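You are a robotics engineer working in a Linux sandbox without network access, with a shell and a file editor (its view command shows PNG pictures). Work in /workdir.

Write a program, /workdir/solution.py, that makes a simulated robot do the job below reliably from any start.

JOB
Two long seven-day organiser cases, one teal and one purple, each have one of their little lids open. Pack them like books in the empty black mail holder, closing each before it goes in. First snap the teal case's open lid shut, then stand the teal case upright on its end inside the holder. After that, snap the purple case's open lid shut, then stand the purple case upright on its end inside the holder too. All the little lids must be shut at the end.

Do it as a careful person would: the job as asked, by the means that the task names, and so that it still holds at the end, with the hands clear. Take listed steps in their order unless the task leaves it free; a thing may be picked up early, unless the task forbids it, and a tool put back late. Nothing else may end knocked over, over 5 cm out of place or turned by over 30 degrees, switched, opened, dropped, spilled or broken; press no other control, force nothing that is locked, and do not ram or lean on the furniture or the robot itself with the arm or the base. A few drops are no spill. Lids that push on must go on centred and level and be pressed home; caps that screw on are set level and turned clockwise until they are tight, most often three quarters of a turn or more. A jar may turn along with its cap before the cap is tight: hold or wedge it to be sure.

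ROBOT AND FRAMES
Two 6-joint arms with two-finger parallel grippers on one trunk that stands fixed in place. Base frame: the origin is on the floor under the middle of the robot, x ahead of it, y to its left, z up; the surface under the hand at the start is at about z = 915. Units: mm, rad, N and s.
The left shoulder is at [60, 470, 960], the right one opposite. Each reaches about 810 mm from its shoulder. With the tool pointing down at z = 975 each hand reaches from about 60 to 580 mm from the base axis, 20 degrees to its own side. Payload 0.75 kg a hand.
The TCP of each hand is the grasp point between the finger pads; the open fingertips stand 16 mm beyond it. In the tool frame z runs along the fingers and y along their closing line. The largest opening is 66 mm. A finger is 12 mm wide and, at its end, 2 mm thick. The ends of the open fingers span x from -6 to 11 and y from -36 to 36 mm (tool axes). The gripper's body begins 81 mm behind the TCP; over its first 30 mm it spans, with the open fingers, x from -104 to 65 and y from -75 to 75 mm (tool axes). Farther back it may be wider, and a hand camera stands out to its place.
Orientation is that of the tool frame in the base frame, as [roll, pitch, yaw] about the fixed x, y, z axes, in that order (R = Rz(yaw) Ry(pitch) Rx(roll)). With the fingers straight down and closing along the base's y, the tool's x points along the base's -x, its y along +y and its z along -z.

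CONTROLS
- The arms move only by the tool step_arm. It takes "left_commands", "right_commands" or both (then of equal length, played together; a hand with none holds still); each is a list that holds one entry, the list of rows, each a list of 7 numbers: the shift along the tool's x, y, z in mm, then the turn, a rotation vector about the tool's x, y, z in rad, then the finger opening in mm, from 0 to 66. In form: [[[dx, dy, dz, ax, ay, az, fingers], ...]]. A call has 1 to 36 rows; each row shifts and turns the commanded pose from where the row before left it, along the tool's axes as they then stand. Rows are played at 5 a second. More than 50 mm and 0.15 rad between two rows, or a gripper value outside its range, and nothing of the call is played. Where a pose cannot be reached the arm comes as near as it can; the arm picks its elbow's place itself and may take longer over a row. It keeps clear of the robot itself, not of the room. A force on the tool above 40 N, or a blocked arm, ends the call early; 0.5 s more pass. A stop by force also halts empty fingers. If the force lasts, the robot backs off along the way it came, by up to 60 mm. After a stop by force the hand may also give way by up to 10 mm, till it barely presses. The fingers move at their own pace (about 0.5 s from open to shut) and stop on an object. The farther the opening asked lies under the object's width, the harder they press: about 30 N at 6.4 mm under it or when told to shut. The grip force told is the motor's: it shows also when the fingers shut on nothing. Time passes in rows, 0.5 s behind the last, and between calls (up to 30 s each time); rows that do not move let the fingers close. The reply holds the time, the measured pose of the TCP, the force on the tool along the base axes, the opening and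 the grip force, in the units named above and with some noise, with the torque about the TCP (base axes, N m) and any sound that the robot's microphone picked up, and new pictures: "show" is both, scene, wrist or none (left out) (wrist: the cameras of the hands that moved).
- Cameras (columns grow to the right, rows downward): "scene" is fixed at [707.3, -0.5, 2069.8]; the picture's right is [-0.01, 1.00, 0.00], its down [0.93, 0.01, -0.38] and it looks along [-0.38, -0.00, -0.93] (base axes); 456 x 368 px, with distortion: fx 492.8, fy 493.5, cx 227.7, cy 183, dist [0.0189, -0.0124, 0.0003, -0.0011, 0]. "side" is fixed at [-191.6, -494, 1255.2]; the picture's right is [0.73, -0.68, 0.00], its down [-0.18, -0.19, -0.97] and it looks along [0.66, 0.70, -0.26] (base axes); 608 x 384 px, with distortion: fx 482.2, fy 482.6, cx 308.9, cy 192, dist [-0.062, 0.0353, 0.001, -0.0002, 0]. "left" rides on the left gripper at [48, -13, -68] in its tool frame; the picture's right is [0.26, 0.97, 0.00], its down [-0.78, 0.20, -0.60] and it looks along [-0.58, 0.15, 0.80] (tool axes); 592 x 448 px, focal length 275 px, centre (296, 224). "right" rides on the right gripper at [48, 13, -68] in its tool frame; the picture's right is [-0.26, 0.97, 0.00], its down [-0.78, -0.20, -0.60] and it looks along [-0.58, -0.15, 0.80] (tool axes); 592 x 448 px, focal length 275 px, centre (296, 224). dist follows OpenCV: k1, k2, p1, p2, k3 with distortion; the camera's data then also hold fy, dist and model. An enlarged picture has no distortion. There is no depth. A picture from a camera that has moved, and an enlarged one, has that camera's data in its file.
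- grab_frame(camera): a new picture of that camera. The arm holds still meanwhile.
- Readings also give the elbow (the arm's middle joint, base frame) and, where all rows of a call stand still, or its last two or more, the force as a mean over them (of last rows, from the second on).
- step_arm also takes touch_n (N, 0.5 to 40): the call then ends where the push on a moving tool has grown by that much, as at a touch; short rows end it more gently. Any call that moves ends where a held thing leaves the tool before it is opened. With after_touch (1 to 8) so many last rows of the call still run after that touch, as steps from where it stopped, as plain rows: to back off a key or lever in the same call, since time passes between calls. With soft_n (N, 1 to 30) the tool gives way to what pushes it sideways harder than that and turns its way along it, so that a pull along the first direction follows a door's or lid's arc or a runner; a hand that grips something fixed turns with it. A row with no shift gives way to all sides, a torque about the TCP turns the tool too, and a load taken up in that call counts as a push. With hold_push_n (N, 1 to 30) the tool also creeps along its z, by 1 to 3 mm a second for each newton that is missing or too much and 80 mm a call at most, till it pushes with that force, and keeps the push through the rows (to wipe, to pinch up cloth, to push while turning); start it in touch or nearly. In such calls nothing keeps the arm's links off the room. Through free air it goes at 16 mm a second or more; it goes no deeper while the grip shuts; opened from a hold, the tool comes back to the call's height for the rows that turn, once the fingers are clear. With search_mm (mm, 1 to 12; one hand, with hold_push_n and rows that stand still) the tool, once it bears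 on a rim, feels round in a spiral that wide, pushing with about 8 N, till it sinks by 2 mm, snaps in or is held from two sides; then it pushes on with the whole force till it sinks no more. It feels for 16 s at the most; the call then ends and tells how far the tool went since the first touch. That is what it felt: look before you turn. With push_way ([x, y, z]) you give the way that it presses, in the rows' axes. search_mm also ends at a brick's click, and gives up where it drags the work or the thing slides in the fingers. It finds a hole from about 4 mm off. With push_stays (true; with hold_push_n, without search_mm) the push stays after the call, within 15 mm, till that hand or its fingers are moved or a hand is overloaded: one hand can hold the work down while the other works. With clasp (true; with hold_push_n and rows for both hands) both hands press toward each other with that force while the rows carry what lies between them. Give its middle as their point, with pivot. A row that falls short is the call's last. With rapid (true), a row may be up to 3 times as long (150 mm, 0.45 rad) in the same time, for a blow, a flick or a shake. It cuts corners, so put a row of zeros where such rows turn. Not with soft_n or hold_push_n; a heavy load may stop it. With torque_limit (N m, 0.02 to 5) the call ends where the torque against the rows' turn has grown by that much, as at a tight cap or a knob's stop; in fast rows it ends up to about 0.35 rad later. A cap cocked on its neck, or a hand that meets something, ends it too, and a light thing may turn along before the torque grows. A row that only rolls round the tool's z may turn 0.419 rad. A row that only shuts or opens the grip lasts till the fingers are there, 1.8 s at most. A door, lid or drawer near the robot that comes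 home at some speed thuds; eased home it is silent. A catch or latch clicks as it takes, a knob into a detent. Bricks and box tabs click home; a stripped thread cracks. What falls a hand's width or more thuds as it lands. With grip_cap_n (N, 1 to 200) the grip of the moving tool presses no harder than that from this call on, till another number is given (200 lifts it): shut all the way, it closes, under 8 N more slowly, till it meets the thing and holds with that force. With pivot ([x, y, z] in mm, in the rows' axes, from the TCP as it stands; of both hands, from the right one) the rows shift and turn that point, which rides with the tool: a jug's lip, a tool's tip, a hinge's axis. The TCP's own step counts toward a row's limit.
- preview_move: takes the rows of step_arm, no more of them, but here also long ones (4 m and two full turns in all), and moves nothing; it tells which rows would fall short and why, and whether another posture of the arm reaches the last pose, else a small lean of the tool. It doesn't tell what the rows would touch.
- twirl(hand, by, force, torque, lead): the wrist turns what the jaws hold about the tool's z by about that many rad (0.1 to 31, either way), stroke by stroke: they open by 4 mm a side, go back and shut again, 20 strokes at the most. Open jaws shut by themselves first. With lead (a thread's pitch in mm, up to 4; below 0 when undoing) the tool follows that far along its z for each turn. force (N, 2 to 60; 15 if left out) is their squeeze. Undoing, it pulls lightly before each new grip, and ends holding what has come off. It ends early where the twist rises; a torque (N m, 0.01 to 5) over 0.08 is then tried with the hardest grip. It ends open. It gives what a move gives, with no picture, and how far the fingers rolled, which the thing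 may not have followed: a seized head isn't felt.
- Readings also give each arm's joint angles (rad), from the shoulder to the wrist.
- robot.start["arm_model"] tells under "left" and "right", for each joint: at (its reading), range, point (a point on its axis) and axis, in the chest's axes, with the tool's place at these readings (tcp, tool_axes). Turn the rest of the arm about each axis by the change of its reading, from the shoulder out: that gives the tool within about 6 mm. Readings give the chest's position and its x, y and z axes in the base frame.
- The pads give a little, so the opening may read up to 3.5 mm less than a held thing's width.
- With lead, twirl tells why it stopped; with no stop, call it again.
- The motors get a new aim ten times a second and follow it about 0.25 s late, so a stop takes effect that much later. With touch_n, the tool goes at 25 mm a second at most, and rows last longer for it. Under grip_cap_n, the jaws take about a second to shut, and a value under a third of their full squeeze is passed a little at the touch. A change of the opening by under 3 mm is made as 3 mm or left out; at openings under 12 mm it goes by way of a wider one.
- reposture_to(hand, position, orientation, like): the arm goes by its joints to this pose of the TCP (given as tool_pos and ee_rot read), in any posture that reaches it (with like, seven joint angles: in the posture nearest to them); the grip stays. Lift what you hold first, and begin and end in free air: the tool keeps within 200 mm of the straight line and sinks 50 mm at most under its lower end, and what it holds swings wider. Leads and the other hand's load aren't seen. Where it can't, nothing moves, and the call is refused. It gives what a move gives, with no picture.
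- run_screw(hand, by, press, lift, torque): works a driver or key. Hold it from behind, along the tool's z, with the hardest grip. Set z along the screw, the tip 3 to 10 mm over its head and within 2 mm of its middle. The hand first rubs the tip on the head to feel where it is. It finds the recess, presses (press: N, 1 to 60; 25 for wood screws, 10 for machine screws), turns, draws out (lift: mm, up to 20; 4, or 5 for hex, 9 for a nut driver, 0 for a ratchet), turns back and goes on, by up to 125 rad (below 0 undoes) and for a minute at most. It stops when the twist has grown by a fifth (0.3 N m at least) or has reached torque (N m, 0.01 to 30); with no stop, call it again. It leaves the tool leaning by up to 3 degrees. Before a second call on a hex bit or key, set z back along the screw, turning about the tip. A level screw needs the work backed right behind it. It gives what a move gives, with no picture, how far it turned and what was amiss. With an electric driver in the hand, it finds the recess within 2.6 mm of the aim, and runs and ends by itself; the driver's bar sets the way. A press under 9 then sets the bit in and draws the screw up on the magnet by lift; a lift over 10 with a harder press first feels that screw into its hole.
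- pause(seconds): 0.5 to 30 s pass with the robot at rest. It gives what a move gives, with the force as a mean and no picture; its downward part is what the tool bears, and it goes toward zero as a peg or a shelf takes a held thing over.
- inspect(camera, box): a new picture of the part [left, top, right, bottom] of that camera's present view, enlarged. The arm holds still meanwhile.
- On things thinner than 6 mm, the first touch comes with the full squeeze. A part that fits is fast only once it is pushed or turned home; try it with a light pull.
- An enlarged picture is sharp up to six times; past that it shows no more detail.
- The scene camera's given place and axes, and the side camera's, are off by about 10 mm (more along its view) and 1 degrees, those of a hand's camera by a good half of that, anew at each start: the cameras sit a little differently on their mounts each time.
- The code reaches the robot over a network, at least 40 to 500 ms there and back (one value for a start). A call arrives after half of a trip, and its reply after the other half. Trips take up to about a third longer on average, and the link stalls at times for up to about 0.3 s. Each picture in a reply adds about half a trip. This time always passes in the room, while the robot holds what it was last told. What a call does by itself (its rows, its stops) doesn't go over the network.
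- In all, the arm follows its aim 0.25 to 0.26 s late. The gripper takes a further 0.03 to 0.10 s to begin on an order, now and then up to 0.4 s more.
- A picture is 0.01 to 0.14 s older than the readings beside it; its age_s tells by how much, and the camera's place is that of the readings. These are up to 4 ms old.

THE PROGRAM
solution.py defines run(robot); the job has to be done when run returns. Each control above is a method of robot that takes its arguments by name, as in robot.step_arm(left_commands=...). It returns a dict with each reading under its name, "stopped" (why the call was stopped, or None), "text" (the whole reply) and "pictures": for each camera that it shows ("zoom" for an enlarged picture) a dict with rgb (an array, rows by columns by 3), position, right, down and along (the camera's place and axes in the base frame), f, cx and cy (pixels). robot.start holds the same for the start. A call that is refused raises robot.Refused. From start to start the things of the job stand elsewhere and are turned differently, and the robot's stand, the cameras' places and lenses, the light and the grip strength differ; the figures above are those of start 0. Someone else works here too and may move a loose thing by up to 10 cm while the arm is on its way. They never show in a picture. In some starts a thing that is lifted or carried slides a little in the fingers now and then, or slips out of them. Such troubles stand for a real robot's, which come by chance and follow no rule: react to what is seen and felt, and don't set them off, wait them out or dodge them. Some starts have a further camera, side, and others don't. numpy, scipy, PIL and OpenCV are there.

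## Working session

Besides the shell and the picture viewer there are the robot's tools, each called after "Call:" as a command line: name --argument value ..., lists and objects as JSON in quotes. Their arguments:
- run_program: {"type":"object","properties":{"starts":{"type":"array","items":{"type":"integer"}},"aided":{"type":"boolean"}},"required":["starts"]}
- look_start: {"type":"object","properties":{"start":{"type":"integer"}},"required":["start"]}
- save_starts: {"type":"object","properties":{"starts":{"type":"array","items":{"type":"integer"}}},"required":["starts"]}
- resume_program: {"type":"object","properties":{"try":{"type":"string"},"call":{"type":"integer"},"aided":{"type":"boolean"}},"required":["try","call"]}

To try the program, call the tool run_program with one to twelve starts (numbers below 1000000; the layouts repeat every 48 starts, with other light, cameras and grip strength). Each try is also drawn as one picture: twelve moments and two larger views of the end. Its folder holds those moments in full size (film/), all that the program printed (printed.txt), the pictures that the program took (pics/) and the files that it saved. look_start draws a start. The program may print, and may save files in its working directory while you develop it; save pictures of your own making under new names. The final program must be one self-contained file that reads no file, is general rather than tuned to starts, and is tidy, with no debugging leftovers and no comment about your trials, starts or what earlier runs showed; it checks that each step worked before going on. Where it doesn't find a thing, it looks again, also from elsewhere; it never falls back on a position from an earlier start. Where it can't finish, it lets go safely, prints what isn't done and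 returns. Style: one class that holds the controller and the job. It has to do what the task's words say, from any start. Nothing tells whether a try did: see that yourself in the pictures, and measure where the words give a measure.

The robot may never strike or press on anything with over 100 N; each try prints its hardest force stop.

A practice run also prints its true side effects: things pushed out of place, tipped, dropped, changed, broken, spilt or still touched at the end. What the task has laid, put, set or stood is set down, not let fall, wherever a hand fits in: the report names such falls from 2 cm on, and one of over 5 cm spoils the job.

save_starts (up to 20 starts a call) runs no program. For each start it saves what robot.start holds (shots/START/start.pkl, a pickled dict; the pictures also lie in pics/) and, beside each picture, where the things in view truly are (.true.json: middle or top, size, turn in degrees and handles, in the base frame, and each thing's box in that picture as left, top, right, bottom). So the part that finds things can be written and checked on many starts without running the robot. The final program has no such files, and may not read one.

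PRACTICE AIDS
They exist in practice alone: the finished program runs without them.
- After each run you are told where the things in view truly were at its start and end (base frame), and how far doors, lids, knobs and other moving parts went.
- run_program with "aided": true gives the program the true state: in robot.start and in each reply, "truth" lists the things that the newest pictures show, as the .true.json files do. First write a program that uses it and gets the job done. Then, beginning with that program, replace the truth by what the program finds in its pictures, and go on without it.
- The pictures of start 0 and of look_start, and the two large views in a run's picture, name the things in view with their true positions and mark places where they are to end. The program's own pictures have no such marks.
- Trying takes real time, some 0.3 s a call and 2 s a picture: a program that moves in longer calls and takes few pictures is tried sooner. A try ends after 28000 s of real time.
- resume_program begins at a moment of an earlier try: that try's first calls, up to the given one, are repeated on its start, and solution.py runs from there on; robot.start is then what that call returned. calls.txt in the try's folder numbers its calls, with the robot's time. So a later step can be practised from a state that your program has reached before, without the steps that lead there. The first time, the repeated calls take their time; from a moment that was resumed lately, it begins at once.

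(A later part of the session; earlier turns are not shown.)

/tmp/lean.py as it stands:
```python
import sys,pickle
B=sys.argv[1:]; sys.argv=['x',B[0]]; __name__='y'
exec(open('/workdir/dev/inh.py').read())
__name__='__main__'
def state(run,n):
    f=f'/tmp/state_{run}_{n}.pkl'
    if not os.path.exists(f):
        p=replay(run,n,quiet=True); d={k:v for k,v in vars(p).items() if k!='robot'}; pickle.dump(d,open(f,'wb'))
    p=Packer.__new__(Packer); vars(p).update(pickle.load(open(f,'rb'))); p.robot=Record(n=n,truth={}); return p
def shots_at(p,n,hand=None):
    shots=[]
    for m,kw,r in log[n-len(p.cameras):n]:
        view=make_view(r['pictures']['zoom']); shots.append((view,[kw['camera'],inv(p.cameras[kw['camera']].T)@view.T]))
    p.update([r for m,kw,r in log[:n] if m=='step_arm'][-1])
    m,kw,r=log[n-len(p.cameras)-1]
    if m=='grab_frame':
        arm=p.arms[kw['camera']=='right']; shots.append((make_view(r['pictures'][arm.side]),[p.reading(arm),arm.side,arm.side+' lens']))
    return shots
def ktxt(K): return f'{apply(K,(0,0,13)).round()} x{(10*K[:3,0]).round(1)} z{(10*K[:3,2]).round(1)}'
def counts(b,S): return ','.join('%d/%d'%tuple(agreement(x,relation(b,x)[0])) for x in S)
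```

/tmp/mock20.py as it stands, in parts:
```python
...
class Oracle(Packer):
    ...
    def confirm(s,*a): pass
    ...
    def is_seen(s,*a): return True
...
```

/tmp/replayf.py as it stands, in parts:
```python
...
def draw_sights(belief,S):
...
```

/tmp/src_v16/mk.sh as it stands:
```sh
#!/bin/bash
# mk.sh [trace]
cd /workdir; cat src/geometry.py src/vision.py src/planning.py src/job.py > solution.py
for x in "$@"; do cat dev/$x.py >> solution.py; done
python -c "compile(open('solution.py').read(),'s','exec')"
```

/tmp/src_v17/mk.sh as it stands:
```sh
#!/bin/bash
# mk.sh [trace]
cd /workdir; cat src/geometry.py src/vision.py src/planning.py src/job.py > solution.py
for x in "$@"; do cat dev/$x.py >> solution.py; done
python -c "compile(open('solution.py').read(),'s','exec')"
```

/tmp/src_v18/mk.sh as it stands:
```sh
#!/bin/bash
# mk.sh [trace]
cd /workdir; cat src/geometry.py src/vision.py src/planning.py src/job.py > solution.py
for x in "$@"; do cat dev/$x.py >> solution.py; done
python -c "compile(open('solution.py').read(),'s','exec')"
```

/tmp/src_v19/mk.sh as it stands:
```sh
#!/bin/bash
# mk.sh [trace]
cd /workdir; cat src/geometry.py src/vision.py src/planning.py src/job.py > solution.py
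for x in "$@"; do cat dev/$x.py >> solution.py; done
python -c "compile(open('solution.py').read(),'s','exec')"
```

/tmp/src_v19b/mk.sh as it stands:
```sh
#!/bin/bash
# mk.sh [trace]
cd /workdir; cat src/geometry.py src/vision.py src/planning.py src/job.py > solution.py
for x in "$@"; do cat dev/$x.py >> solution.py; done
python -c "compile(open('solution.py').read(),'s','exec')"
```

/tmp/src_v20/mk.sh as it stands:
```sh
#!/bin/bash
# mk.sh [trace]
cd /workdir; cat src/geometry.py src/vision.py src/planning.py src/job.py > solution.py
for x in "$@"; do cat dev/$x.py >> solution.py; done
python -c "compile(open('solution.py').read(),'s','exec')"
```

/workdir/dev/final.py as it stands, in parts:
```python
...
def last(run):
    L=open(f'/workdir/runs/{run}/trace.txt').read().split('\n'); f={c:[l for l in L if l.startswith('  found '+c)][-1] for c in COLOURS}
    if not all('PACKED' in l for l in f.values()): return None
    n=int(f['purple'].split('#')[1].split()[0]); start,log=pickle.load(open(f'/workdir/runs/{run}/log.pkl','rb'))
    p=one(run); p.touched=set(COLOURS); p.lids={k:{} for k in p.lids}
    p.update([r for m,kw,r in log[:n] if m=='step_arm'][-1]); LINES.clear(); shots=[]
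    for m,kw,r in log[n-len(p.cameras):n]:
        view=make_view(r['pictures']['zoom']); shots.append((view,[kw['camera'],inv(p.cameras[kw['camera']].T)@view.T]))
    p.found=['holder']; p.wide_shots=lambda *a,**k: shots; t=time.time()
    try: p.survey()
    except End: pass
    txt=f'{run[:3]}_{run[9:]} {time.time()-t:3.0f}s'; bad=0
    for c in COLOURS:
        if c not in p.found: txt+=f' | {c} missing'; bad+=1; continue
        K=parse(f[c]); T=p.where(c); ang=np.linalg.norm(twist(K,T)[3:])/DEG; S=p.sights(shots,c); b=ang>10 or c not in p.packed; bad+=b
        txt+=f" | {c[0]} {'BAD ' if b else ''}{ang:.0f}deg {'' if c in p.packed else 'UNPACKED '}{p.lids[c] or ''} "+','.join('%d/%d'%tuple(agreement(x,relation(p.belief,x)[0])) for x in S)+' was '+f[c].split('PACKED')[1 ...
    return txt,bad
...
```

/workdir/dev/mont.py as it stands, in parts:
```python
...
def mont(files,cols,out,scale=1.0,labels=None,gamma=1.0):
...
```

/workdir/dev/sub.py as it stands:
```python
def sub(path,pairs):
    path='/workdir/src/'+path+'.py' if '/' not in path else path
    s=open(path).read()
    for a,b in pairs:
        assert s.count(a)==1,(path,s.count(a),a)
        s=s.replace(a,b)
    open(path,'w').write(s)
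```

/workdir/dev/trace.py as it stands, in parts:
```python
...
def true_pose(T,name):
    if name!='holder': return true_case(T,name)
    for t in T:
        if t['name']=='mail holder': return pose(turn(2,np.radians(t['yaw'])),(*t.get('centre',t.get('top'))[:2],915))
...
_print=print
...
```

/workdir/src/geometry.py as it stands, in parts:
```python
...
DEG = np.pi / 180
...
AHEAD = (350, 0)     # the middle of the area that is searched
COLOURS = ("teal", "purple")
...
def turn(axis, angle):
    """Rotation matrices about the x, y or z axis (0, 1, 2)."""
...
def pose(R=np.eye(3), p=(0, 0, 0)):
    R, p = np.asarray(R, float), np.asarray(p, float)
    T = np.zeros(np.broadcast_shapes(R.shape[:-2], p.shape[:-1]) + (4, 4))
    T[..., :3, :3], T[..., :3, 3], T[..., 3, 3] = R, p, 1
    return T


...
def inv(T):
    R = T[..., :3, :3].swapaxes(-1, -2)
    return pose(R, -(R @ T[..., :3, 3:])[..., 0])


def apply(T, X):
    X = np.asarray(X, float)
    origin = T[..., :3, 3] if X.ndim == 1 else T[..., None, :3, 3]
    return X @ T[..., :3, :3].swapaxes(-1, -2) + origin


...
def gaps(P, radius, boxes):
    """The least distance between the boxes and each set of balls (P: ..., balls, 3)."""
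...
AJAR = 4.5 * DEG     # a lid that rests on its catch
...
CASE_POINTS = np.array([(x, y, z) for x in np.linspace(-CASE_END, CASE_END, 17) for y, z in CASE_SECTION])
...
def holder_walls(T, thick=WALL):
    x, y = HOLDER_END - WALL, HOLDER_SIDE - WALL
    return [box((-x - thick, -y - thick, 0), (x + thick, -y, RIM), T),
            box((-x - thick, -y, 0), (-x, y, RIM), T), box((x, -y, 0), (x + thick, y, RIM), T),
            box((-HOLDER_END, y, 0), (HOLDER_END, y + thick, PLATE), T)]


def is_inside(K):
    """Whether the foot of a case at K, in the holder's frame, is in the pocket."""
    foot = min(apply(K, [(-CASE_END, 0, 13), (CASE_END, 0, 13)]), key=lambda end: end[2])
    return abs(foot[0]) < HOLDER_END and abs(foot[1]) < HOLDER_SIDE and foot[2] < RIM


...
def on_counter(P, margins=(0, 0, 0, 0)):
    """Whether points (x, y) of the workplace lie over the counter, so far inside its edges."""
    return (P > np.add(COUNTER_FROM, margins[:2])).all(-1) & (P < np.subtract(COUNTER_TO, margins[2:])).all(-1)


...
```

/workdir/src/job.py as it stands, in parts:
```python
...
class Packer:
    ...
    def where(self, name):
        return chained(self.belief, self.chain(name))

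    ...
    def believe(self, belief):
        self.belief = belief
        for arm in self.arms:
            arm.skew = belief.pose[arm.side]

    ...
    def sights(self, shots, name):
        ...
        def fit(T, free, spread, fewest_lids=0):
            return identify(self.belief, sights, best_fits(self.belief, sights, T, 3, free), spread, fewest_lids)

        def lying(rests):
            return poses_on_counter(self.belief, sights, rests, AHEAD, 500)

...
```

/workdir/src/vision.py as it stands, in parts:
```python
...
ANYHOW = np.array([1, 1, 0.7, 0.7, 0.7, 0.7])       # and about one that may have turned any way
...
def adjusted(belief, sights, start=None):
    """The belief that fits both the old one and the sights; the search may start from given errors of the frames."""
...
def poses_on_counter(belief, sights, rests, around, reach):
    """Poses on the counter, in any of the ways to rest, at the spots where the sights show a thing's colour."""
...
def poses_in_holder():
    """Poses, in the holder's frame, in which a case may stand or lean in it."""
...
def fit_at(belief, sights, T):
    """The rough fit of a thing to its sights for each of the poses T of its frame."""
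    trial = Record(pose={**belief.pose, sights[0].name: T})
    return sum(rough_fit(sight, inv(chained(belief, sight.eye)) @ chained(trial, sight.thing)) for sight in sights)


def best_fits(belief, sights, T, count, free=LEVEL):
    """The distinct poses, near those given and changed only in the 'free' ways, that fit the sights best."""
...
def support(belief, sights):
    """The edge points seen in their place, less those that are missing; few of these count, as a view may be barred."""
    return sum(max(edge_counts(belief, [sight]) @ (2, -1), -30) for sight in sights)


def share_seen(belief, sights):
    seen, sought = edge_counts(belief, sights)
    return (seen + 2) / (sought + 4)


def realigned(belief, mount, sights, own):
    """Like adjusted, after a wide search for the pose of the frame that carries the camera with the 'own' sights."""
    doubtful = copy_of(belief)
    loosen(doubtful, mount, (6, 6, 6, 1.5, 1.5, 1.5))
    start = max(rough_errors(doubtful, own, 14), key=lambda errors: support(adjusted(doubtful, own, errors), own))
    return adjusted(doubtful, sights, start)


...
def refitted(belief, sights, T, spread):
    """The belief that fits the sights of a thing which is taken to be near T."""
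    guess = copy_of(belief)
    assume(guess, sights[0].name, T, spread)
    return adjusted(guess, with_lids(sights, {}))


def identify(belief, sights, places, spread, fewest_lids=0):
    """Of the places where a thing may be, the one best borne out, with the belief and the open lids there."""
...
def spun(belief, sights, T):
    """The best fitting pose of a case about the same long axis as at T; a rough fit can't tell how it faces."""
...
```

```bash
cd /workdir; export OMP_NUM_THREADS=1 OPENBLAS_NUM_THREADS=1; python - <<'E'
import sys; sys.path.insert(0,'dev')
from sub import sub
sub('vision',[("turn(1, 55 * DEG * along ** 3)","turn(1, 63 * DEG * along ** 3)")])
sub('job',[
("        self.touched = set()   # the cases that the fingers have been at; the others lie lids up with one lid open\n",
 "        self.touched = {}      # the cases that the fingers have been at, with the lids that are yet to snap shut\n"),
("        self.displaced = []    # those that the last look found somewhere else\n","        self.displaced = []    # those that the last look did not find there\n"),
('''        def lying(rests):
            return poses_on_counter(self.belief, sights, rests, AHEAD, 500)

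        H, fewest = self.where("holder"), int(sights[0].name not in self.touched)
        if "holder" in self.found and is_inside(inv(H) @ here):
''','''        def lying(rests):      # neither through the holder nor far off the counter
            K = poses_on_counter(self.belief, sights, rests, AHEAD, 500)
            astray = gaps(apply(K, CASE_POINTS[::5]), 0, world.holder) < -15
            astray |= ~on_counter((inv(world.room) @ K)[:, :2, 3], (-100,) * 4)
            return K[astray == astray.min()] if "holder" in self.found else K

        world, fewest = self.world(), int(sights[0].name not in self.touched)      # at first one lid is open
        if "holder" in self.found and is_inside(inv(world.H) @ here):
'''),
("fit(H @ poses_in_holder()","fit(world.H @ poses_in_holder()"),
('''        here, best, touched = self.where(colour), Record(score=-15, share=0), colour in self.touched
''','''        here, best = self.where(colour), Record(score=-15, share=0)
'''),
("(0.75 if touched else 0.5)","(0.75 if colour in self.touched else 0.5)"),
("dict.fromkeys(self.lids[colour] if touched else (), AJAR)","dict.fromkeys(self.touched.get(colour, ()), AJAR)"),
('''    def seek(self, colour):
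''','''    def note_shut(self, colour, lid):
        del self.lids[colour][lid]
        self.touched[colour] = set(self.lids[colour])

    def seek(self, colour):
'''),
('''        nearby = [seen[name][-1] for name in self.found]
        if share_seen(belief, nearby) < 0.7:
            other = realigned(self.belief, arm.side, sights + fingers, nearby)
            if support(other, sights) > support(belief, sights) + 40:
                self.believe(other)
                return seen
        sound = [sight for sight in sights if share_seen(belief, [sight]) > 0.25]
        self.believe(belief if len(sound) == len(sights) else adjusted(self.belief, sound + fingers))
        return seen
''','''        nearby = [seen[name][-1] for name in self.found]
        sound = [sight for sight in sights if share_seen(belief, [sight]) > 0.25]
        other = share_seen(belief, nearby) < 0.7 and realigned(self.belief, arm.side, sights + fingers, nearby)
        if other and support(other, sights) > support(belief, sights) + 40:
            belief = other
        elif len(sound) < len(sights):
            belief = adjusted(self.belief, sound + fingers)
        self.believe(belief)
        self.displaced += [name for name in ("holder", *self.packed)
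                           if wide and not self.is_seen(seen[name]) and support(belief, seen[name]) < -35]
        return seen
'''),
('''            self.confirm(sights)
        self.touched.add(colour)
''','''            self.confirm(sights)
        self.touched[colour] = set(self.lids[colour])
'''),
('''        self.confirm(sights)
        self.touched.add(colour)
''','''        self.confirm(sights)
        self.touched[colour] = set(self.lids[colour])
'''),
('''            if self.clicks > clicks:
                del lids[lid]
''','''            if self.clicks > clicks:
                self.note_shut(colour, lid)
'''),
('''self.silent.count((colour, lid)):
                del lids[lid]
''','''self.silent.count((colour, lid)):
                self.note_shut(colour, lid)
'''),
])
E
sed -i 's/p.touched=set(COLOURS)/p.touched={c:set() for c in COLOURS}/' dev/inh.py dev/final.py; grep -n touched dev/*.py | cut -c1-140
awk 'length>120' src/*.py; src/mk.sh trace faults
(timeout 500 python -W ignore dev/inh.py 022_start452 210,296 2>&1 | cut -c1-250; timeout 500 python -W ignore dev/inh.py 022_start457 122,141,191 2>&1 | cut -c1-250;  timeout 200 python -W ignore dev/calls.py 022_start452 206 214 | cut -c1-60)
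```

```text
dev/final.py:12:    p=one(run); p.touched={c:set() for c in COLOURS}; p.lids={k:{} for k in p.lids}
dev/inh.py:7:    p=one(run); p.touched={c:set() for c in COLOURS}; p.lids={k:{} for k in p.lids}
multiprocessing.pool.RemoteTraceback: 
"""
Traceback (most recent call last):
  File "/workdir/dev/inh.py", line 11, in later
    assert m=='inspect'; view=make_view(r['pictures']['zoom']); shots.append((view,[kw['camera'],inv(p.cameras[kw['camera']].T)@view.T]))
           ^^^^^^^^^^^^
AssertionError
"""

The above exception was the direct cause of the following exception:

Traceback (most recent call last):
  File "/workdir/dev/inh.py", line 23, in <module>
    for txt,im in Pool(2).imap(later,list(map(int,A[1].split(','))),1): _print(txt,flush=True); ims+=im
                  ~~~~~~~~~~~~^^^^^^^^^^^^^^^^^^^^^^^^^^^^^^^^^^^^^^^^
AssertionError
multiprocessing.pool.RemoteTraceback: 
"""
Traceback (most recent call last):
  File "/workdir/dev/inh.py", line 11, in later
    assert m=='inspect'; view=make_view(r['pictures']['zoom']); shots.append((view,[kw['camera'],inv(p.cameras[kw['camera']].T)@view.T]))
           ^^^^^^^^^^^^
AssertionError
"""

The above exception was the direct cause of the following exception:

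Traceback (most recent call last):
  File "/workdir/dev/inh.py", line 23, in <module>
    for txt,im in Pool(2).imap(later,list(map(int,A[1].split(','))),1): _print(txt,flush=True); ims+=im
                  ~~~~~~~~~~~~^^^^^^^^^^^^^^^^^^^^^^^^^^^^^^^^^^^^^^^^
AssertionError
206 r 2 sum [-0.2  0.   0. ] [ 0. -0.  0.] -> [383.2, -38.1,
207 r 7 sum [ 58.5 -11.6   2.5] [ 0.3  0.5 -0.3] -> [383.3, 
208 r 2 sum [-0.  -0.1  0. ] [0. 0. 0.] -> [383.0, -38.9, 12
209 r 10 sum [  -8.  -243.6  101.8] [ 41.3 -17.  -56.8] -> [
210 r 9 sum [ 127.2 -111.7   65.3] [ 37.4   4.4 -59.4] -> [-
211 r 11 sum [106.   -2.4   9.2] [ 30.4  12.1 -57.6] -> [-46
212 inspect scene
213 inspect side
214 r 12 sum [-147.7 -109.    92.2] [46.8 -4.5 64. ] -> [102
```

```bash
cd /workdir; export OMP_NUM_THREADS=1 OPENBLAS_NUM_THREADS=1; (timeout 250 python -W ignore dev/inh.py 022_start452 213,302 2>&1 | cut -c1-250; timeout 300 python -W ignore dev/inh.py 022_start457 124,145,193,160 2>&1 | cut -c1-250)
```

```text
213 33s | t [ 70.7  -2.5 123.6] x[ 0.1  0.2 10. ] z[-2.8 -9.6  0.2]  9/19,95/95 | p [-55.8  21.5 101.7] x[-7.2  0.2  6.9] z[ -0.  -10.    0.2]  83/112,152/159
302 40s | t [ 72.2  -1.1 123.8] x[-0. -0. 10.] z[-3.3 -9.5 -0. ]  16/22,109/110 | p [ -36.8 -141.9   24.6] x[-9.7  2.6 -0. ] z[0.4 1.6 9.9]  215/342,129/350
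124 23s | t [-12.6   8.2  76.9] x[ 8.8 -0.1 -4.8] z[4.8 1.1 8.7]  109/118,17/26 | p [  88.6 -234.8   12.4] x[ 9.9 -1.5  0. ] z[-0.  0. 10.] {5: 1.2217304763960306} 263/334,231/261
145 41s | t [ 16.4   6.8 123.5] x[-1.3 -0.6 -9.9] z[-9.9 -0.3  1.3]  118/138,0/93 | p [  89.5 -234.6   12.3] x[ 9.9 -1.4  0. ] z[-0. -0. 10.] {5: 1.2217304763960306} 262/334,233/262
193 18s | t [ 16.1   6.8 125.4] x[-1.2 -0.6 -9.9] z[-9.9 -0.3  1.3]  115/137,0/91 | p [  89.4 -234.8   12.6] x[ 9.9 -1.5  0. ] z[-0. -0. 10.] {5: 1.2217304763960306} 270/334,233/262
160 39s | t [-15.7   3.1  95.5] x[-8.4 -0.1  5.4] z[5.4 0.8 8.4]  123/153,0/25 | p [  89.3 -234.7   12.3] x[ 9.9 -1.5  0. ] z[-0. -0. 10.] {5: 1.2217304763960306} 264/334,237/262
```

```bash
cd /workdir; export OMP_NUM_THREADS=1 OPENBLAS_NUM_THREADS=1; cat > /tmp/l6.py <<'E'
import sys; sys.argv=['x','022_start457']
exec(open('/tmp/lean.py').read())
p=one(run); p.touched={c:set() for c in COLOURS}; p.lids['teal']={}
ims=[]
for n in (145,160):
    shots=shots_at(p,n); S=p.sights(shots,'teal'); H=p.where('holder')
    tr=[true_pose(r.get('truth') or [],'teal') for m,kw,r in log[n-3:n]]; tr=[t for t in tr if t is not None][-1]
    T=refitted(p.belief,S,tr,6*ANYHOW); K=T.pose['teal']
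    _print('true',ktxt(inv(H)@K),counts(T,S),[fit_at(p.belief,[s],K[None]) for s in S], 'gap',gaps(apply(inv(H)@K,CASE_POINTS),0,holder_walls(np.eye(4),60)))
    P=H@poses_in_holder(); _print(len(P),'tilt>50:',(np.abs(P[:,2,0])<np.cos(50*DEG)).sum())
    for K in best_fits(p.belief,S,P,6,ANYHOW):
        T=refitted(p.belief,S,K,6*ANYHOW); _print('  ',ktxt(inv(H)@K),[fit_at(p.belief,[s],K[None]).round(2).tolist() for s in S],counts(T,S))
    ims+=draw_sights(refitted(p.belief,S,tr,6*ANYHOW),S)
mont(ims,2,'/tmp/a.png',1.0)
E
timeout 300 python -W ignore /tmp/l6.py
```

```text
true [-15.  21.  79.] x[ 8.7 -0.7 -5. ] z[ 4.9 -0.4  8.7] 98/110,27/34 [array([0.2], dtype=float32), array([0.1], dtype=float32)] gap -11.047588
15499 tilt>50: 243
   [-23.  15.  82.] x[ 8.6  0.3 -5. ] z[0.6 9.8 1.8] [[0.23000000417232513], [0.18000000715255737]] 18/79,21/39
   [ 35.  12. 125.] x[  0.9  -0.5 -10. ] z[ 9.9 -0.8  0.9] [[0.5099999904632568], [-0.15000000596046448]] 8/30,0/49
   [ 40.   8. 125.] x[-1.5  0.4  9.9] z[ 9.1 -3.8  1.5] [[0.4699999988079071], [-0.15000000596046448]] 10/33,0/38
   [ 33.  13. 130.] x[ 1.5 -0.1 -9.9] z[ 3.9 -9.2  0.7] [[0.4399999976158142], [-0.17000000178813934]] 5/28,0/51
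   [ 30.   8. 128.] x[-1.   0.3  9.9] z[-4.   9.1 -0.6] [[0.4399999976158142], [-0.1899999976158142]] 4/34,0/42
   [ 30.   5. 127.] x[-1.2  0.4  9.9] z[-1.6 -9.9  0.2] [[0.44999998807907104], [-0.20999999344348907]] 17/37,0/81
true [-15.  21.  79.] x[ 8.7 -0.7 -5. ] z[ 4.9 -0.4  8.7] 97/110,24/31 [array([0.2], dtype=float32), array([0.1], dtype=float32)] gap -11.062874
15499 tilt>50: 243
   [-24.  15.  82.] x[ 8.4  0.5 -5.5] z[0.9 9.7 2.3] [[0.23000000417232513], [0.17000000178813934]] 15/80,20/28
   [-24.  13.  83.] x[-8.5 -0.1  5.3] z[-0.4 -9.9 -0.9] [[0.23000000417232513], [0.14000000059604645]] 24/69,47/73
   [ 34.  14. 124.] x[  0.5  -0.3 -10. ] z[10.  -0.1  0.6] [[0.47999998927116394], [-0.15000000596046448]] 9/28,0/50
   [ 31.  12. 128.] x[  0.6  -0.1 -10. ] z[-4.9 -8.7 -0.2] [[0.41999998688697815], [-0.15000000596046448]] 9/39,0/64
   [ 35.  12. 125.] x[  0.5  -0.6 -10. ] z[ 3.4 -9.4  0.8] [[0.4000000059604645], [-0.15000000596046448]] 16/38,0/51
   [ 22.  13. 125.] x[ 0.4  0.3 10. ] z[-5.  -8.6  0.5] [[0.4000000059604645], [-0.17000000178813934]] 9/27,0/90
```

```bash
cd /workdir; export OMP_NUM_THREADS=1 OPENBLAS_NUM_THREADS=1; python - <<'E'
import sys; sys.path.insert(0,'dev')
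from sub import sub
sub('vision',[('''def poses_in_holder():
    """Poses, in the holder's frame, in which a case may stand or lean in it."""
    x, y, across, along, facing, end = np.random.default_rng(0).uniform(-1, 1, (6, 60000))
    R = turn(1, 63 * DEG * along ** 3) @''','''def poses_in_holder(lean):
    """Poses, in the holder's frame, in which a case may stand in it, leaning along it by roughly that angle."""
    x, y, across, along, facing, end = np.random.default_rng(0).uniform(-1, 1, (6, 50000))
    R = turn(1, lean + 21 * DEG * along) @'''),
("holder_walls(np.eye(4), 60)) > -4]","holder_walls(np.eye(4), 60)) > -6]")])
sub('job',[('''            leaning = fit(world.H @ poses_in_holder(), ANYHOW, 6 * ANYHOW).belief.pose[sights[0].name]
            yield identify(self.belief, sights, [spun(self.belief, sights, leaning)], 2 * ANYHOW)
''','''            for lean in 0, 42 * DEG, -42 * DEG:
                rough = fit(world.H @ poses_in_holder(lean), ANYHOW, 6 * ANYHOW).belief.pose[sights[0].name]
                yield identify(self.belief, sights, [spun(self.belief, sights, rough)], 2 * ANYHOW)
''')])
E
(timeout 280 python -W ignore dev/inh.py 022_start457 124,145,193,160 2>&1 | cut -c1-250;  timeout 250 python -W ignore dev/inh.py 022_start446 320,335 2>&1 | cut -c1-250)
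```

```text
124 48s | t [-12.7   8.6  77.1] x[ 8.8 -0.1 -4.8] z[4.8 0.9 8.7]  109/116,16/26 | p [  88.7 -234.8   12.4] x[ 9.9 -1.5  0. ] z[-0. -0. 10.] {5: 1.2217304763960306} 263/334,231/261
145 43s | t [-13.   10.5  78.5] x[ 8.7  0.  -4.9] z[4.9 0.2 8.7]  86/98,27/33 | p [  89.6 -234.6   12.3] x[ 9.9 -1.4  0. ] z[-0. -0. 10.] {5: 1.2217304763960306} 257/334,233/262
193 43s | t [-14.    9.8  87.8] x[ 8.6  0.  -5.1] z[5.1 0.8 8.6]  118/128,17/45 | p [  89.3 -234.8   12.6] x[ 9.9 -1.5  0. ] z[-0. -0. 10.] {5: 1.2217304763960306} 271/334,233/262
160 48s | t [-13.5  11.4  78.4] x[ 8.7  0.1 -5. ] z[ 5.  -0.   8.7]  90/103,23/29 | p [  89.4 -234.7   12.3] x[ 9.9 -1.5  0. ] z[-0. -0. 10.] {5: 1.2217304763960306} 260/334,237/262
320 88s | t [ 34.9   6.  117.8] x[5.7 1.3 8.1] z[ 5.5 -8.  -2.5]  64/91,0/0 | p [ -58.4 -235.2   12. ] x[-9.9  1.6 -0. ] z[-0.  0. 10.]  240/285,159/227
335 83s | t [-11.6  -0.2 131.6] x[-4.2 -0.3  9.1] z[-3.5  9.3 -1.3]  82/116,0/0 | p [ -74.5 -233.3   12.1] x[-9.8  1.9 -0. ] z[-0. -0. 10.]  244/283,160/229
```

```bash
cd /workdir; for s in 453 445; do echo "=== $s"; sed -n '/INJECT/,$p' runs/022_start$s/trace.txt | grep -E "INJECT|PRINT|found|^(turn_up|shut_lid|take|drag|stand|lay_down|put_back|seek)|!|MISTAKEN" | sed -E 's/ e[h]\([^)]*\)//g' | cut -c1-170 | head -40; done; export OMP_NUM_THREADS=1; timeout 500 python -W ignore /tmp/rel2.py 022 all | cut -c1-110
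```

```text
=== 453
INJECT lean2 221
  found teal #240 True (450 28 1024|67.1 -45.3 28.9) {}  90/96,26/26  ep(15 -1 10|2.0 -12.3 -3.1) et(-0 -2 0|-0.4 0.4 -0.3)
  found purple #240 True (393 -8 1040|-42.2 97.3 88.3) {}  68/95,52/52  et(-0 -2 0|-0.4 0.4 -0.3) ep(9 -31 15|104.5 -5.7 135.5)
  found teal #240 True (450 28 1024|67.1 -45.2 28.7) {}  71/75,22/22  ep(9 -31 15|104.5 -5.7 135.5) et(-0 -2 0|-0.4 0.6 -0.4)
  found purple #240 True (393 -8 1040|-42.1 97.6 88.5) {}  68/95,52/52  et(-0 -2 0|-0.4 0.6 -0.4) ep(9 -31 15|104.9 -5.5 135.2)
take purple #240 t=450
   MISTAKEN #249 (385 21 1025|47.2 98.1 -96.4) {}
take purple #249 t=495
lay_down  #264 t=551
take teal #302 t=609
   MISTAKEN #311 (402 34 1001|70.5 -29.1 19.1) {}
take teal #311 t=640
stand  #331 t=709
  found teal #384 True (436 25 1038|68.6 -69.2 68.5) {} PACKED 115/128,93/98  ep(-1 -2 -1|1.2 0.1 -0.3) et(0 -3 -0|-0.3 0.3 -0.3)
  found purple #384 True (343 -122 914|0.5 0.1 0.5) {}  208/221,234/251  et(0 -3 -0|-0.3 0.3 -0.3) ep(-1 -2 -1|1.2 0.1 -0.4)
take purple #384 t=791
stand  #404 t=828
  found teal #467 True (435 24 1038|69.4 -67.9 69.4) {} PACKED 120/131,74/77  ep(0 -2 0|-0.1 0.2 -2.2) et(-1 -4 -0|-0.8 0.7 1.0)
  found purple #467 True (357 21 1038|76.1 63.7 -77.7) {} PACKED 74/89,86/95  et(-1 -4 -0|-0.8 0.7 1.0) ep(0 -3 -0|-0.8 0.6 -3.0)
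=== 445
INJECT droppurple 209
     ! 212 ['heard'] None
PRINT setback: the purple case has slipped out of the fingers
  found teal #221 True (440 128 1038|60.7 -72.8 60.6) {} PACKED 17/23,93/100  et(-9 -6 -0|-0.8 1.1 5.1)
  found purple #221 True (314 145 1022|39.1 -106.0 95.5) {}  94/122,17/17  et(-9 -6 -0|-0.8 1.1 5.1) ep(-2 -2 3|3.4 -0.6 -3.1)
  found teal #221 True (440 128 1038|59.7 -73.0 60.2) {} PACKED 20/24,93/101  ep(-2 -2 3|3.4 -0.6 -3.1) et(-8 -6 -0|-1.2 0.9 4.2)
  found purple #221 True (314 145 1022|39.3 -105.9 95.7) {}  94/122,17/17  et(-8 -6 -0|-1.2 0.9 4.2) ep(-2 -2 3|3.2 -0.5 -2.9)
take purple #221 t=361
stand  #245 t=427
  found teal #317 True (443 129 1038|56.5 -75.0 57.3) {} PACKED 20/25,93/98  ep(-6 -5 1|-0.2 0.3 3.7) et(-5 -5 0|-1.1 0.6 0.1)
  found purple #317 True (335 124 1038|67.9 -69.0 68.3) {} PACKED 22/22,21/21  et(-5 -5 0|-1.1 0.6 0.1) ep(-6 -5 0|-0.8 0.3 2.9)
022_start444 196 l [[-0.6, -0.6, -14.2], [0.5, -0.4, 0.3], [2.1, -13.2, 53.1]]
022_start444 316 r [[-1.0, -3.1, -16.4], [-1.4, 0.7, -1.3], [-2.9, -51.7, 22.6]]
022_start445 126 r [[-0.2, -2.5, -16.7], [1.6, 0.4, -1.4], [-3.2, -45.4, -10.8]]
022_start445 302 r [[0.0, 0.4, -14.0], [-0.2, 0.0, -1.0], [3.1, -48.2, -5.2]]
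022_start446 106 r [[-0.9, 0.1, -15.2], [0.0, -0.1, -0.4], [1.5, -44.8, 0.3]]
022_start446 215 r [[31.5, -207.4, -140.4], [0.3, 0.2, 0.1], [-20.5, 1.4, 44.1]]
022_start446 401 r [[1.4, -1.4, -15.8], [0.6, 0.3, -1.3], [-2.1, -46.8, -22.2]]
022_start446 484 r [[3.1, -0.6, -15.2], [-1.5, 0.6, -1.6], [2.8, -48.9, -8.0]]
022_start451 160 l [[0.4, -0.3, -13.4], [-1.0, 0.1, 0.4], [3.0, -14.4, 47.9]]
022_start451 311 r [[-2.0, -3.5, -12.5], [-0.1, -0.2, -2.0], [-2.7, -49.3, 4.2]]
022_start452 123 r [[1.6, -0.3, -15.7], [-0.0, 0.6, -2.5], [-2.2, -48.9, -14.6]]
022_start452 580 r [[-1.3, 0.4, -14.6], [-0.3, -0.4, -1.5], [4.6, -45.6, 2.7]]
022_start452 686 r [[-1.3, 0.0, -16.0], [-0.4, -0.7, -3.6], [4.0, -47.8, 4.3]]
022_start453 116 r [[-0.5, -2.5, -14.4], [0.2, 0.9, -1.7], [3.0, -42.7, -31.3]]
022_start453 222 r [[7.0, -1.2, -18.4], [-2.8, 0.5, 1.7], [8.3, -47.2, -7.4]]
022_start453 366 r [[-0.9, -2.1, -16.2], [-0.5, 0.0, -3.7], [-0.2, -46.4, -8.0]]
022_start453 451 r [[-0.5, -1.3, -14.9], [-0.4, -0.3, -1.6], [0.2, -48.3, -5.5]]
022_start468 120 r [[-3.6, -3.1, -13.2], [0.1, -0.0, 0.2], [3.2, -23.7, 42.4]]
022_start468 217 r [[0.5, -1.6, -14.0], [0.6, -0.1, -2.6], [-0.5, -48.4, -4.9]]
022_start473 172 r [[0.6, -0.2, -12.8], [-0.0, 0.0, 0.1], [2.0, -49.2, -7.0]]
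022_start473 276 r [[0.7, -0.8, -13.7], [0.0, 0.1, 0.0], [-0.2, -49.0, -6.1]]
022_start479 136 r [[1.4, -1.3, -16.3], [0.4, -0.4, -1.6], [0.5, -47.1, 0.2]]
022_start479 229 r [[0.8, -1.4, -15.6], [0.8, -0.0, -1.2], [-0.2, -48.2, -7.1]]
23
mean [  1.6 -10.2 -20.4  -0.2   0.1  -1.1   0.2 -41.5   3.6]
std [ 6.7 42.1 25.6  0.9  0.4  1.3  5.2 13.9 22.2]
p5 [ -2.   -3.5 -18.2  -1.5  -0.4  -3.5  -3.1 -49.3 -21.4]
p95 [  6.6   0.3 -12.8   0.8   0.7   0.4   4.5 -13.4  47.5]
```

```bash
cd /workdir; awk 'length>120' src/*.py; src/mk.sh trace; rm -rf /tmp/src_v21; cp -r src /tmp/src_v21
```

```text
(no output)
```

Call:
run_program --starts '[490,491,496,520,488,507,481,483,484,487,495,509]'

```text
start 490: the program ran to its end; ended at 605 s after 334 calls; force stops 0; side effects: none; picture: runs/023_start490/film.png
truly, at the start (base frame, mm): wednesday lid middle [335.0, 159.0, 971.0], turned to 70.0 degrees (shut 0.0, open 110.0); pill organiser middle [342.0, 148.0, 928.0], turned 31.0 degrees; mail holder top [251.0, 209.0, 919.0], turned 45.0 degrees; spare friday lid middle [455.0, 104.0, 971.0], turned to 70.0 degrees (shut 0.0, open 110.0); pill organiser middle [414.0, 48.0, 928.0], turned 44.0 degrees; mail holder middle [251.0, 209.0, 1040.0], turned 45.0 degrees; thursday lid middle [375.0, 158.0, 943.0], turned to -0.0 degrees (shut 0.0, open 110.0); friday lid middle [404.0, 175.0, 943.0], turned to -0.0 degrees (shut 0.0, open 110.0); saturday lid middle [433.0, 193.0, 943.0], turned to -0.0 degrees (shut 0.0, open 110.0); tuesday lid middle [316.0, 123.0, 943.0], turned to -0.0 degrees (shut 0.0, open 110.0); monday lid middle [287.0, 106.0, 943.0], turned to -0.0 degrees (shut 0.0, open 110.0); sunday lid middle [258.0, 89.0, 943.0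], turned to -0.0 degrees (shut 0.0, open 110.0); spare saturday lid middle [494.0, 113.0, 943.0], turned to -0.0 degrees (shut 0.0, open 110.0); spare thursday lid middle [445.0, 66.0, 943.0], turned to -0.0 degrees (shut 0.0, open 110.0); spare wednesday lid middle [420.0, 42.0, 943.0], turned to -0.0 degrees (shut 0.0, open 110.0); spare tuesday lid middle [396.0, 19.0, 943.0], turned to -0.0 degrees (shut 0.0, open 110.0)
truly, at the end (base frame, mm): wednesday lid middle [274.0, 213.0, 1038.0], turned to 0.0 degrees (shut 0.0, open 110.0); pill organiser middle [278.0, 230.0, 1038.0], turned -30.0 degrees; spare friday lid middle [224.0, 146.0, 970.0], turned to -0.0 degrees (shut 0.0, open 110.0); pill organiser middle [222.0, 163.0, 1038.0], turned -31.0 degrees; spare sunday lid middle [224.0, 146.0, 1140.0], turned to 0.0 degrees (shut 0.0, open 110.0); spare monday lid middle [224.0, 146.0, 1106.0], turned to -0.0 degrees (shut 0.0, open 110.0); spare tuesday lid middle [224.0, 146.0, 1072.0], turned to 0.0 degrees (shut 0.0, open 110.0); mail holder middle [251.0, 209.0, 1040.0], turned 45.0 degrees; spare wednesday lid middle [224.0, 146.0, 1038.0], turned to 0.0 degrees (shut 0.0, open 110.0); sunday lid middle [274.0, 213.0, 1140.0], turned to 0.0 degrees (shut 0.0, open 110.0); monday lid middle [274.0, 213.0, 1106.0], turned to 0.0 degrees (shut 0.0, open 110.0); tuesday lid middle [274.0, 213.0, 1072.0], turned to 0.0 degrees (shut 0.0, open 110.0); spare thursday lid middle [224.0, 146.0, 1004.0], turned to 0.0 degrees (shut 0.0, open 110.0); thursday lid middle [274.0, 213.0, 1004.0], turned to 0.0 degrees (shut 0.0, open 110.0); friday lid middle [274.0, 213.0, 970.0], turned to 0.0 degrees (shut 0.0, open 110.0); spare saturday lid middle [224.0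, 146.0, 936.0], turned to 0.0 degrees (shut 0.0, open 110.0)
truly, parts that move: wednesday lid turns from 0 (shut) to 110 (open) degrees: 70 at the start, -0 to 70 on the way, 0 at the end; spare friday lid turns from 0 (shut) to 110 (open) degrees: 70 at the start, -0 to 70 on the way, -0 at the end; thursday lid turns from 0 (shut) to 110 (open) degrees: -0 at the start, -0 to -0 on the way, 0 at the end; friday lid turns from 0 (shut) to 110 (open) degrees: -0 at the start, -0 to -0 on the way, 0 at the end; saturday lid turns from 0 (shut) to 110 (open) degrees: -0 at the start, -0 to -0 on the way, 0 at the end; tuesday lid turns from 0 (shut) to 110 (open) degrees: -0 at the start, -0 to -0 on the way, 0 at the end; monday lid turns from 0 (shut) to 110 (open) degrees: -0 at the start, -0 to -0 on the way, 0 at the end; sunday lid turns from 0 (shut) to 110 (open) degrees: -0 at the start, -0 to -0 on the way, 0 at the end
setback: the teal case has slipped out of the fingers

start 491: the program ran to its end; ended at 682 s after 332 calls; force stops 0; side effects: none; picture: runs/023_start491/film.png
truly, at the start (base frame, mm): wednesday lid middle [392.0, 284.0, 971.0], turned to 70.0 degrees (shut 0.0, open 110.0); pill organiser middle [400.0, 274.0, 928.0], turned 39.0 degrees; mail holder top [216.0, 244.0, 919.0], turned 45.0 degrees; spare friday lid middle [438.0, 123.0, 971.0], turned to 70.0 degrees (shut 0.0, open 110.0); pill organiser middle [395.0, 69.0, 928.0], turned 40.0 degrees; mail holder middle [216.0, 244.0, 1040.0], turned 45.0 degrees; leaf magnet middle [453.0, 538.0, 1213.0], turned -45.0 degrees; supper plan note middle [456.0, 541.0, 1100.0], turned -45.0 degrees; tuesday lid middle [379.0, 247.0, 943.0], turned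 to -0.0 degrees (shut 0.0, open 110.0); monday lid middle [352.0, 225.0, 943.0], turned to -0.0 degrees (shut 0.0, open 110.0); thursday lid middle [432.0, 289.0, 943.0], turned to -0.0 degrees (shut 0.0, open 110.0); sunday lid middle [326.0, 204.0, 943.0], turned to -0.0 degrees (shut 0.0, open 110.0); friday lid middle [458.0, 310.0, 943.0], turned to -0.0 degrees (shut 0.0, open 110.0); saturday lid middle [485.0, 332.0, 943.0], turned to -0.0 degrees (shut 0.0, open 110.0); plumber magnet middle [596.0, 398.0, 1185.0], turned -45.0 degrees; pizza magnet middle [592.0, 401.0, 1105.0], turned -45.0 degrees
truly, at the end (base frame, mm): wednesday lid middle [232.0, 257.0, 1038.0], turned to 0.0 degrees (shut 0.0, open 110.0); pill organiser middle [248.0, 252.0, 1038.0], turned 150.0 degrees; mail holder top [216.0, 244.0, 919.0], turned 45.0 degrees; spare friday lid middle [186.0, 180.0, 970.0], turned to 0.0 degrees (shut 0.0, open 110.0); pill organiser middle [186.0, 198.0, 1038.0], turned -24.0 degrees; spare monday lid middle [186.0, 180.0, 1106.0], turned to 0.0 degrees (shut 0.0, open 110.0); spare sunday lid middle [186.0, 180.0, 1140.0], turned to 0.0 degrees (shut 0.0, open 110.0); spare tuesday lid middle [186.0, 180.0, 1072.0], turned to 0.0 degrees (shut 0.0, open 110.0); friday lid middle [232.0, 257.0, 1106.0], turned to 0.0 degrees (shut 0.0, open 110.0); spare wednesday lid middle [186.0, 180.0, 1038.0], turned to 0.0 degrees (shut 0.0, open 110.0); saturday lid middle [232.0, 257.0, 1140.0], turned to 0.0 degrees (shut 0.0, open 110.0); thursday lid middle [232.0, 257.0, 1072.0], turned to 0.0 degrees (shut 0.0, open 110.0); mail holder middle [216.0, 244.0, 1040.0], turned 45.0 degrees; spare thursday lid middle [186.0, 180.0, 1004.0], turned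 to 0.0 degrees (shut 0.0, open 110.0); tuesday lid middle [232.0, 257.0, 1004.0], turned to 0.0 degrees (shut 0.0, open 110.0); monday lid middle [232.0, 257.0, 970.0], turned to 0.0 degrees (shut 0.0, open 110.0)
truly, parts that move: wednesday lid turns from 0 (shut) to 110 (open) degrees: 70 at the start, -0 to 70 on the way, 0 at the end; spare friday lid turns from 0 (shut) to 110 (open) degrees: 70 at the start, -0 to 70 on the way, 0 at the end; tuesday lid turns from 0 (shut) to 110 (open) degrees: -0 at the start, -0 to -0 on the way, 0 at the end; monday lid turns from 0 (shut) to 110 (open) degrees: -0 at the start, -0 to -0 on the way, 0 at the end; thursday lid turns from 0 (shut) to 110 (open) degrees: -0 at the start, -0 to -0 on the way, 0 at the end; sunday lid turns from 0 (shut) to 110 (open) degrees: -0 at the start, -0 to -0 on the way, 0 at the end; friday lid turns from 0 (shut) to 110 (open) degrees: -0 at the start, -0 to -0 on the way, 0 at the end; saturday lid turns from 0 (shut) to 110 (open) degrees: -0 at the start, -0 to -0 on the way, 0 at the end
setback: the teal case can't go in as it is held

start 496: the program ran to its end; ended at 889 s after 606 calls; force stops 0; side effects: none; picture: runs/023_start496/film.png
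truly, at the start (base frame, mm): wednesday lid middle [317.0, 204.0, 971.0], turned to 70.0 degrees (shut 0.0, open 110.0); pill organiser middle [312.0, 216.0, 928.0], turned -156.0 degrees; mail holder top [216.0, 315.0, 919.0], turned 45.0 degrees; spare friday lid middle [371.0, 99.0, 971.0], turned to 70.0 degrees (shut 0.0, open 110.0); pill organiser middle [410.0, 156.0, 928.0], turned -135.0 degrees; mail holder middle [216.0, 315.0, 1040.0], turned 45.0 degrees; tuesday lid middle [340.0, 237.0, 943.0], turned to -0.0 degrees (shut 0.0, open 110.0); thursday lid middle [277.0, 209.0, 943.0], turned to -0.0 degrees (shut 0.0, open 110.0); monday lid middle [371.0, 251.0, 943.0], turned to -0.0 degrees (shut 0.0, open 110.0); friday lid middle [246.0, 195.0, 943.0], turned to -0.0 degrees (shut 0.0, open 110.0); sunday lid middle [402.0, 265.0, 943.0], turned to -0.0 degrees (shut 0.0, open 110.0); saturday lid middle [215.0, 181.0, 943.0], turned to -0.0 degrees (shut 0.0, open 110.0); spare tuesday lid middle [428.0, 185.0, 943.0], turned to -0.0 degrees (shut 0.0, open 110.0); spare monday lid middle [452.0, 209.0, 943.0], turned to -0.0 degrees (shut 0.0, open 110.0); spare wednesday lid middle [404.0, 161.0, 943.0], turned to -0.0 degrees (shut 0.0, open 110.0); supper plan note middle [456.0, 612.0, 1100.0], turned -45.0 degrees
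truly, at the end (base frame, mm): wednesday lid middle [272.0, 345.0, 1038.0], turned to 0.0 degrees (shut 0.0, open 110.0); pill organiser middle [255.0, 350.0, 1038.0], turned 139.0 degrees; spare friday lid middle [179.0, 261.0, 1106.0], turned to 0.0 degrees (shut 0.0, open 110.0); pill organiser middle [169.0, 276.0, 1038.0], turned 142.0 degrees; spare saturday lid middle [179.0, 261.0, 1140.0], turned to 0.0 degrees (shut 0.0, open 110.0); spare thursday lid middle [179.0, 261.0, 1072.0], turned to 0.0 degrees (shut 0.0, open 110.0); spare wednesday lid middle [179.0, 261.0, 1038.0], turned to 0.0 degrees (shut 0.0, open 110.0); spare tuesday lid middle [179.0, 261.0, 1004.0], turned to 0.0 degrees (shut 0.0, open 110.0); spare monday lid middle [179.0, 261.0, 970.0], turned to -0.0 degrees (shut 0.0, open 110.0); mail holder middle [216.0, 315.0, 1040.0], turned 45.0 degrees; spare sunday lid middle [179.0, 261.0, 936.0], turned to 0.0 degrees (shut 0.0, open 110.0); friday lid middle [272.0, 345.0, 1106.0], turned to 0.0 degrees (shut 0.0, open 110.0); saturday lid middle [272.0, 345.0, 1140.0], turned to 0.0 degrees (shut 0.0, open 110.0); thursday lid middle [272.0, 345.0, 1072.0], turned to 0.0 degrees (shut 0.0, open 110.0); tuesday lid middle [272.0, 345.0, 1004.0], turned to 0.0 degrees (shut 0.0, open 110.0); monday lid middle [272.0, 345.0, 970.0], turned to 0.0 degrees (shut 0.0, open 110.0)
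truly, parts that move: wednesday lid turns from 0 (shut) to 110 (open) degrees: 70 at the start, -0 to 70 on the way, 0 at the end; spare friday lid turns from 0 (shut) to 110 (open) degrees: 70 at the start, -0 to 70 on the way, 0 at the end; tuesday lid turns from 0 (shut) to 110 (open) degrees: -0 at the start, -0 to -0 on the way, 0 at the end; thursday lid turns from 0 (shut) to 110 (open) degrees: -0 at the start, -0 to -0 on the way, 0 at the end; monday lid turns from 0 (shut) to 110 (open) degrees: -0 at the start, -0 to -0 on the way, 0 at the end; friday lid turns from 0 (shut) to 110 (open) degrees: -0 at the start, -0 to 0.1 on the way, 0 at the end; sunday lid turns from 0 (shut) to 110 (open) degrees: -0 at the start, -0 to -0 on the way, 0 at the end; saturday lid turns from 0 (shut) to 110 (open) degrees: -0 at the start, -0 to -0 on the way, 0 at the end
setback: the right hand is held up
setback: the teal case can't go in as it is held
setback: the teal case has slipped out of the fingers

start 520: the program ran to its end; ended at 588 s after 367 calls; force stops 4, the hardest at 40 N; side effects: none; picture: runs/023_start520/film.png
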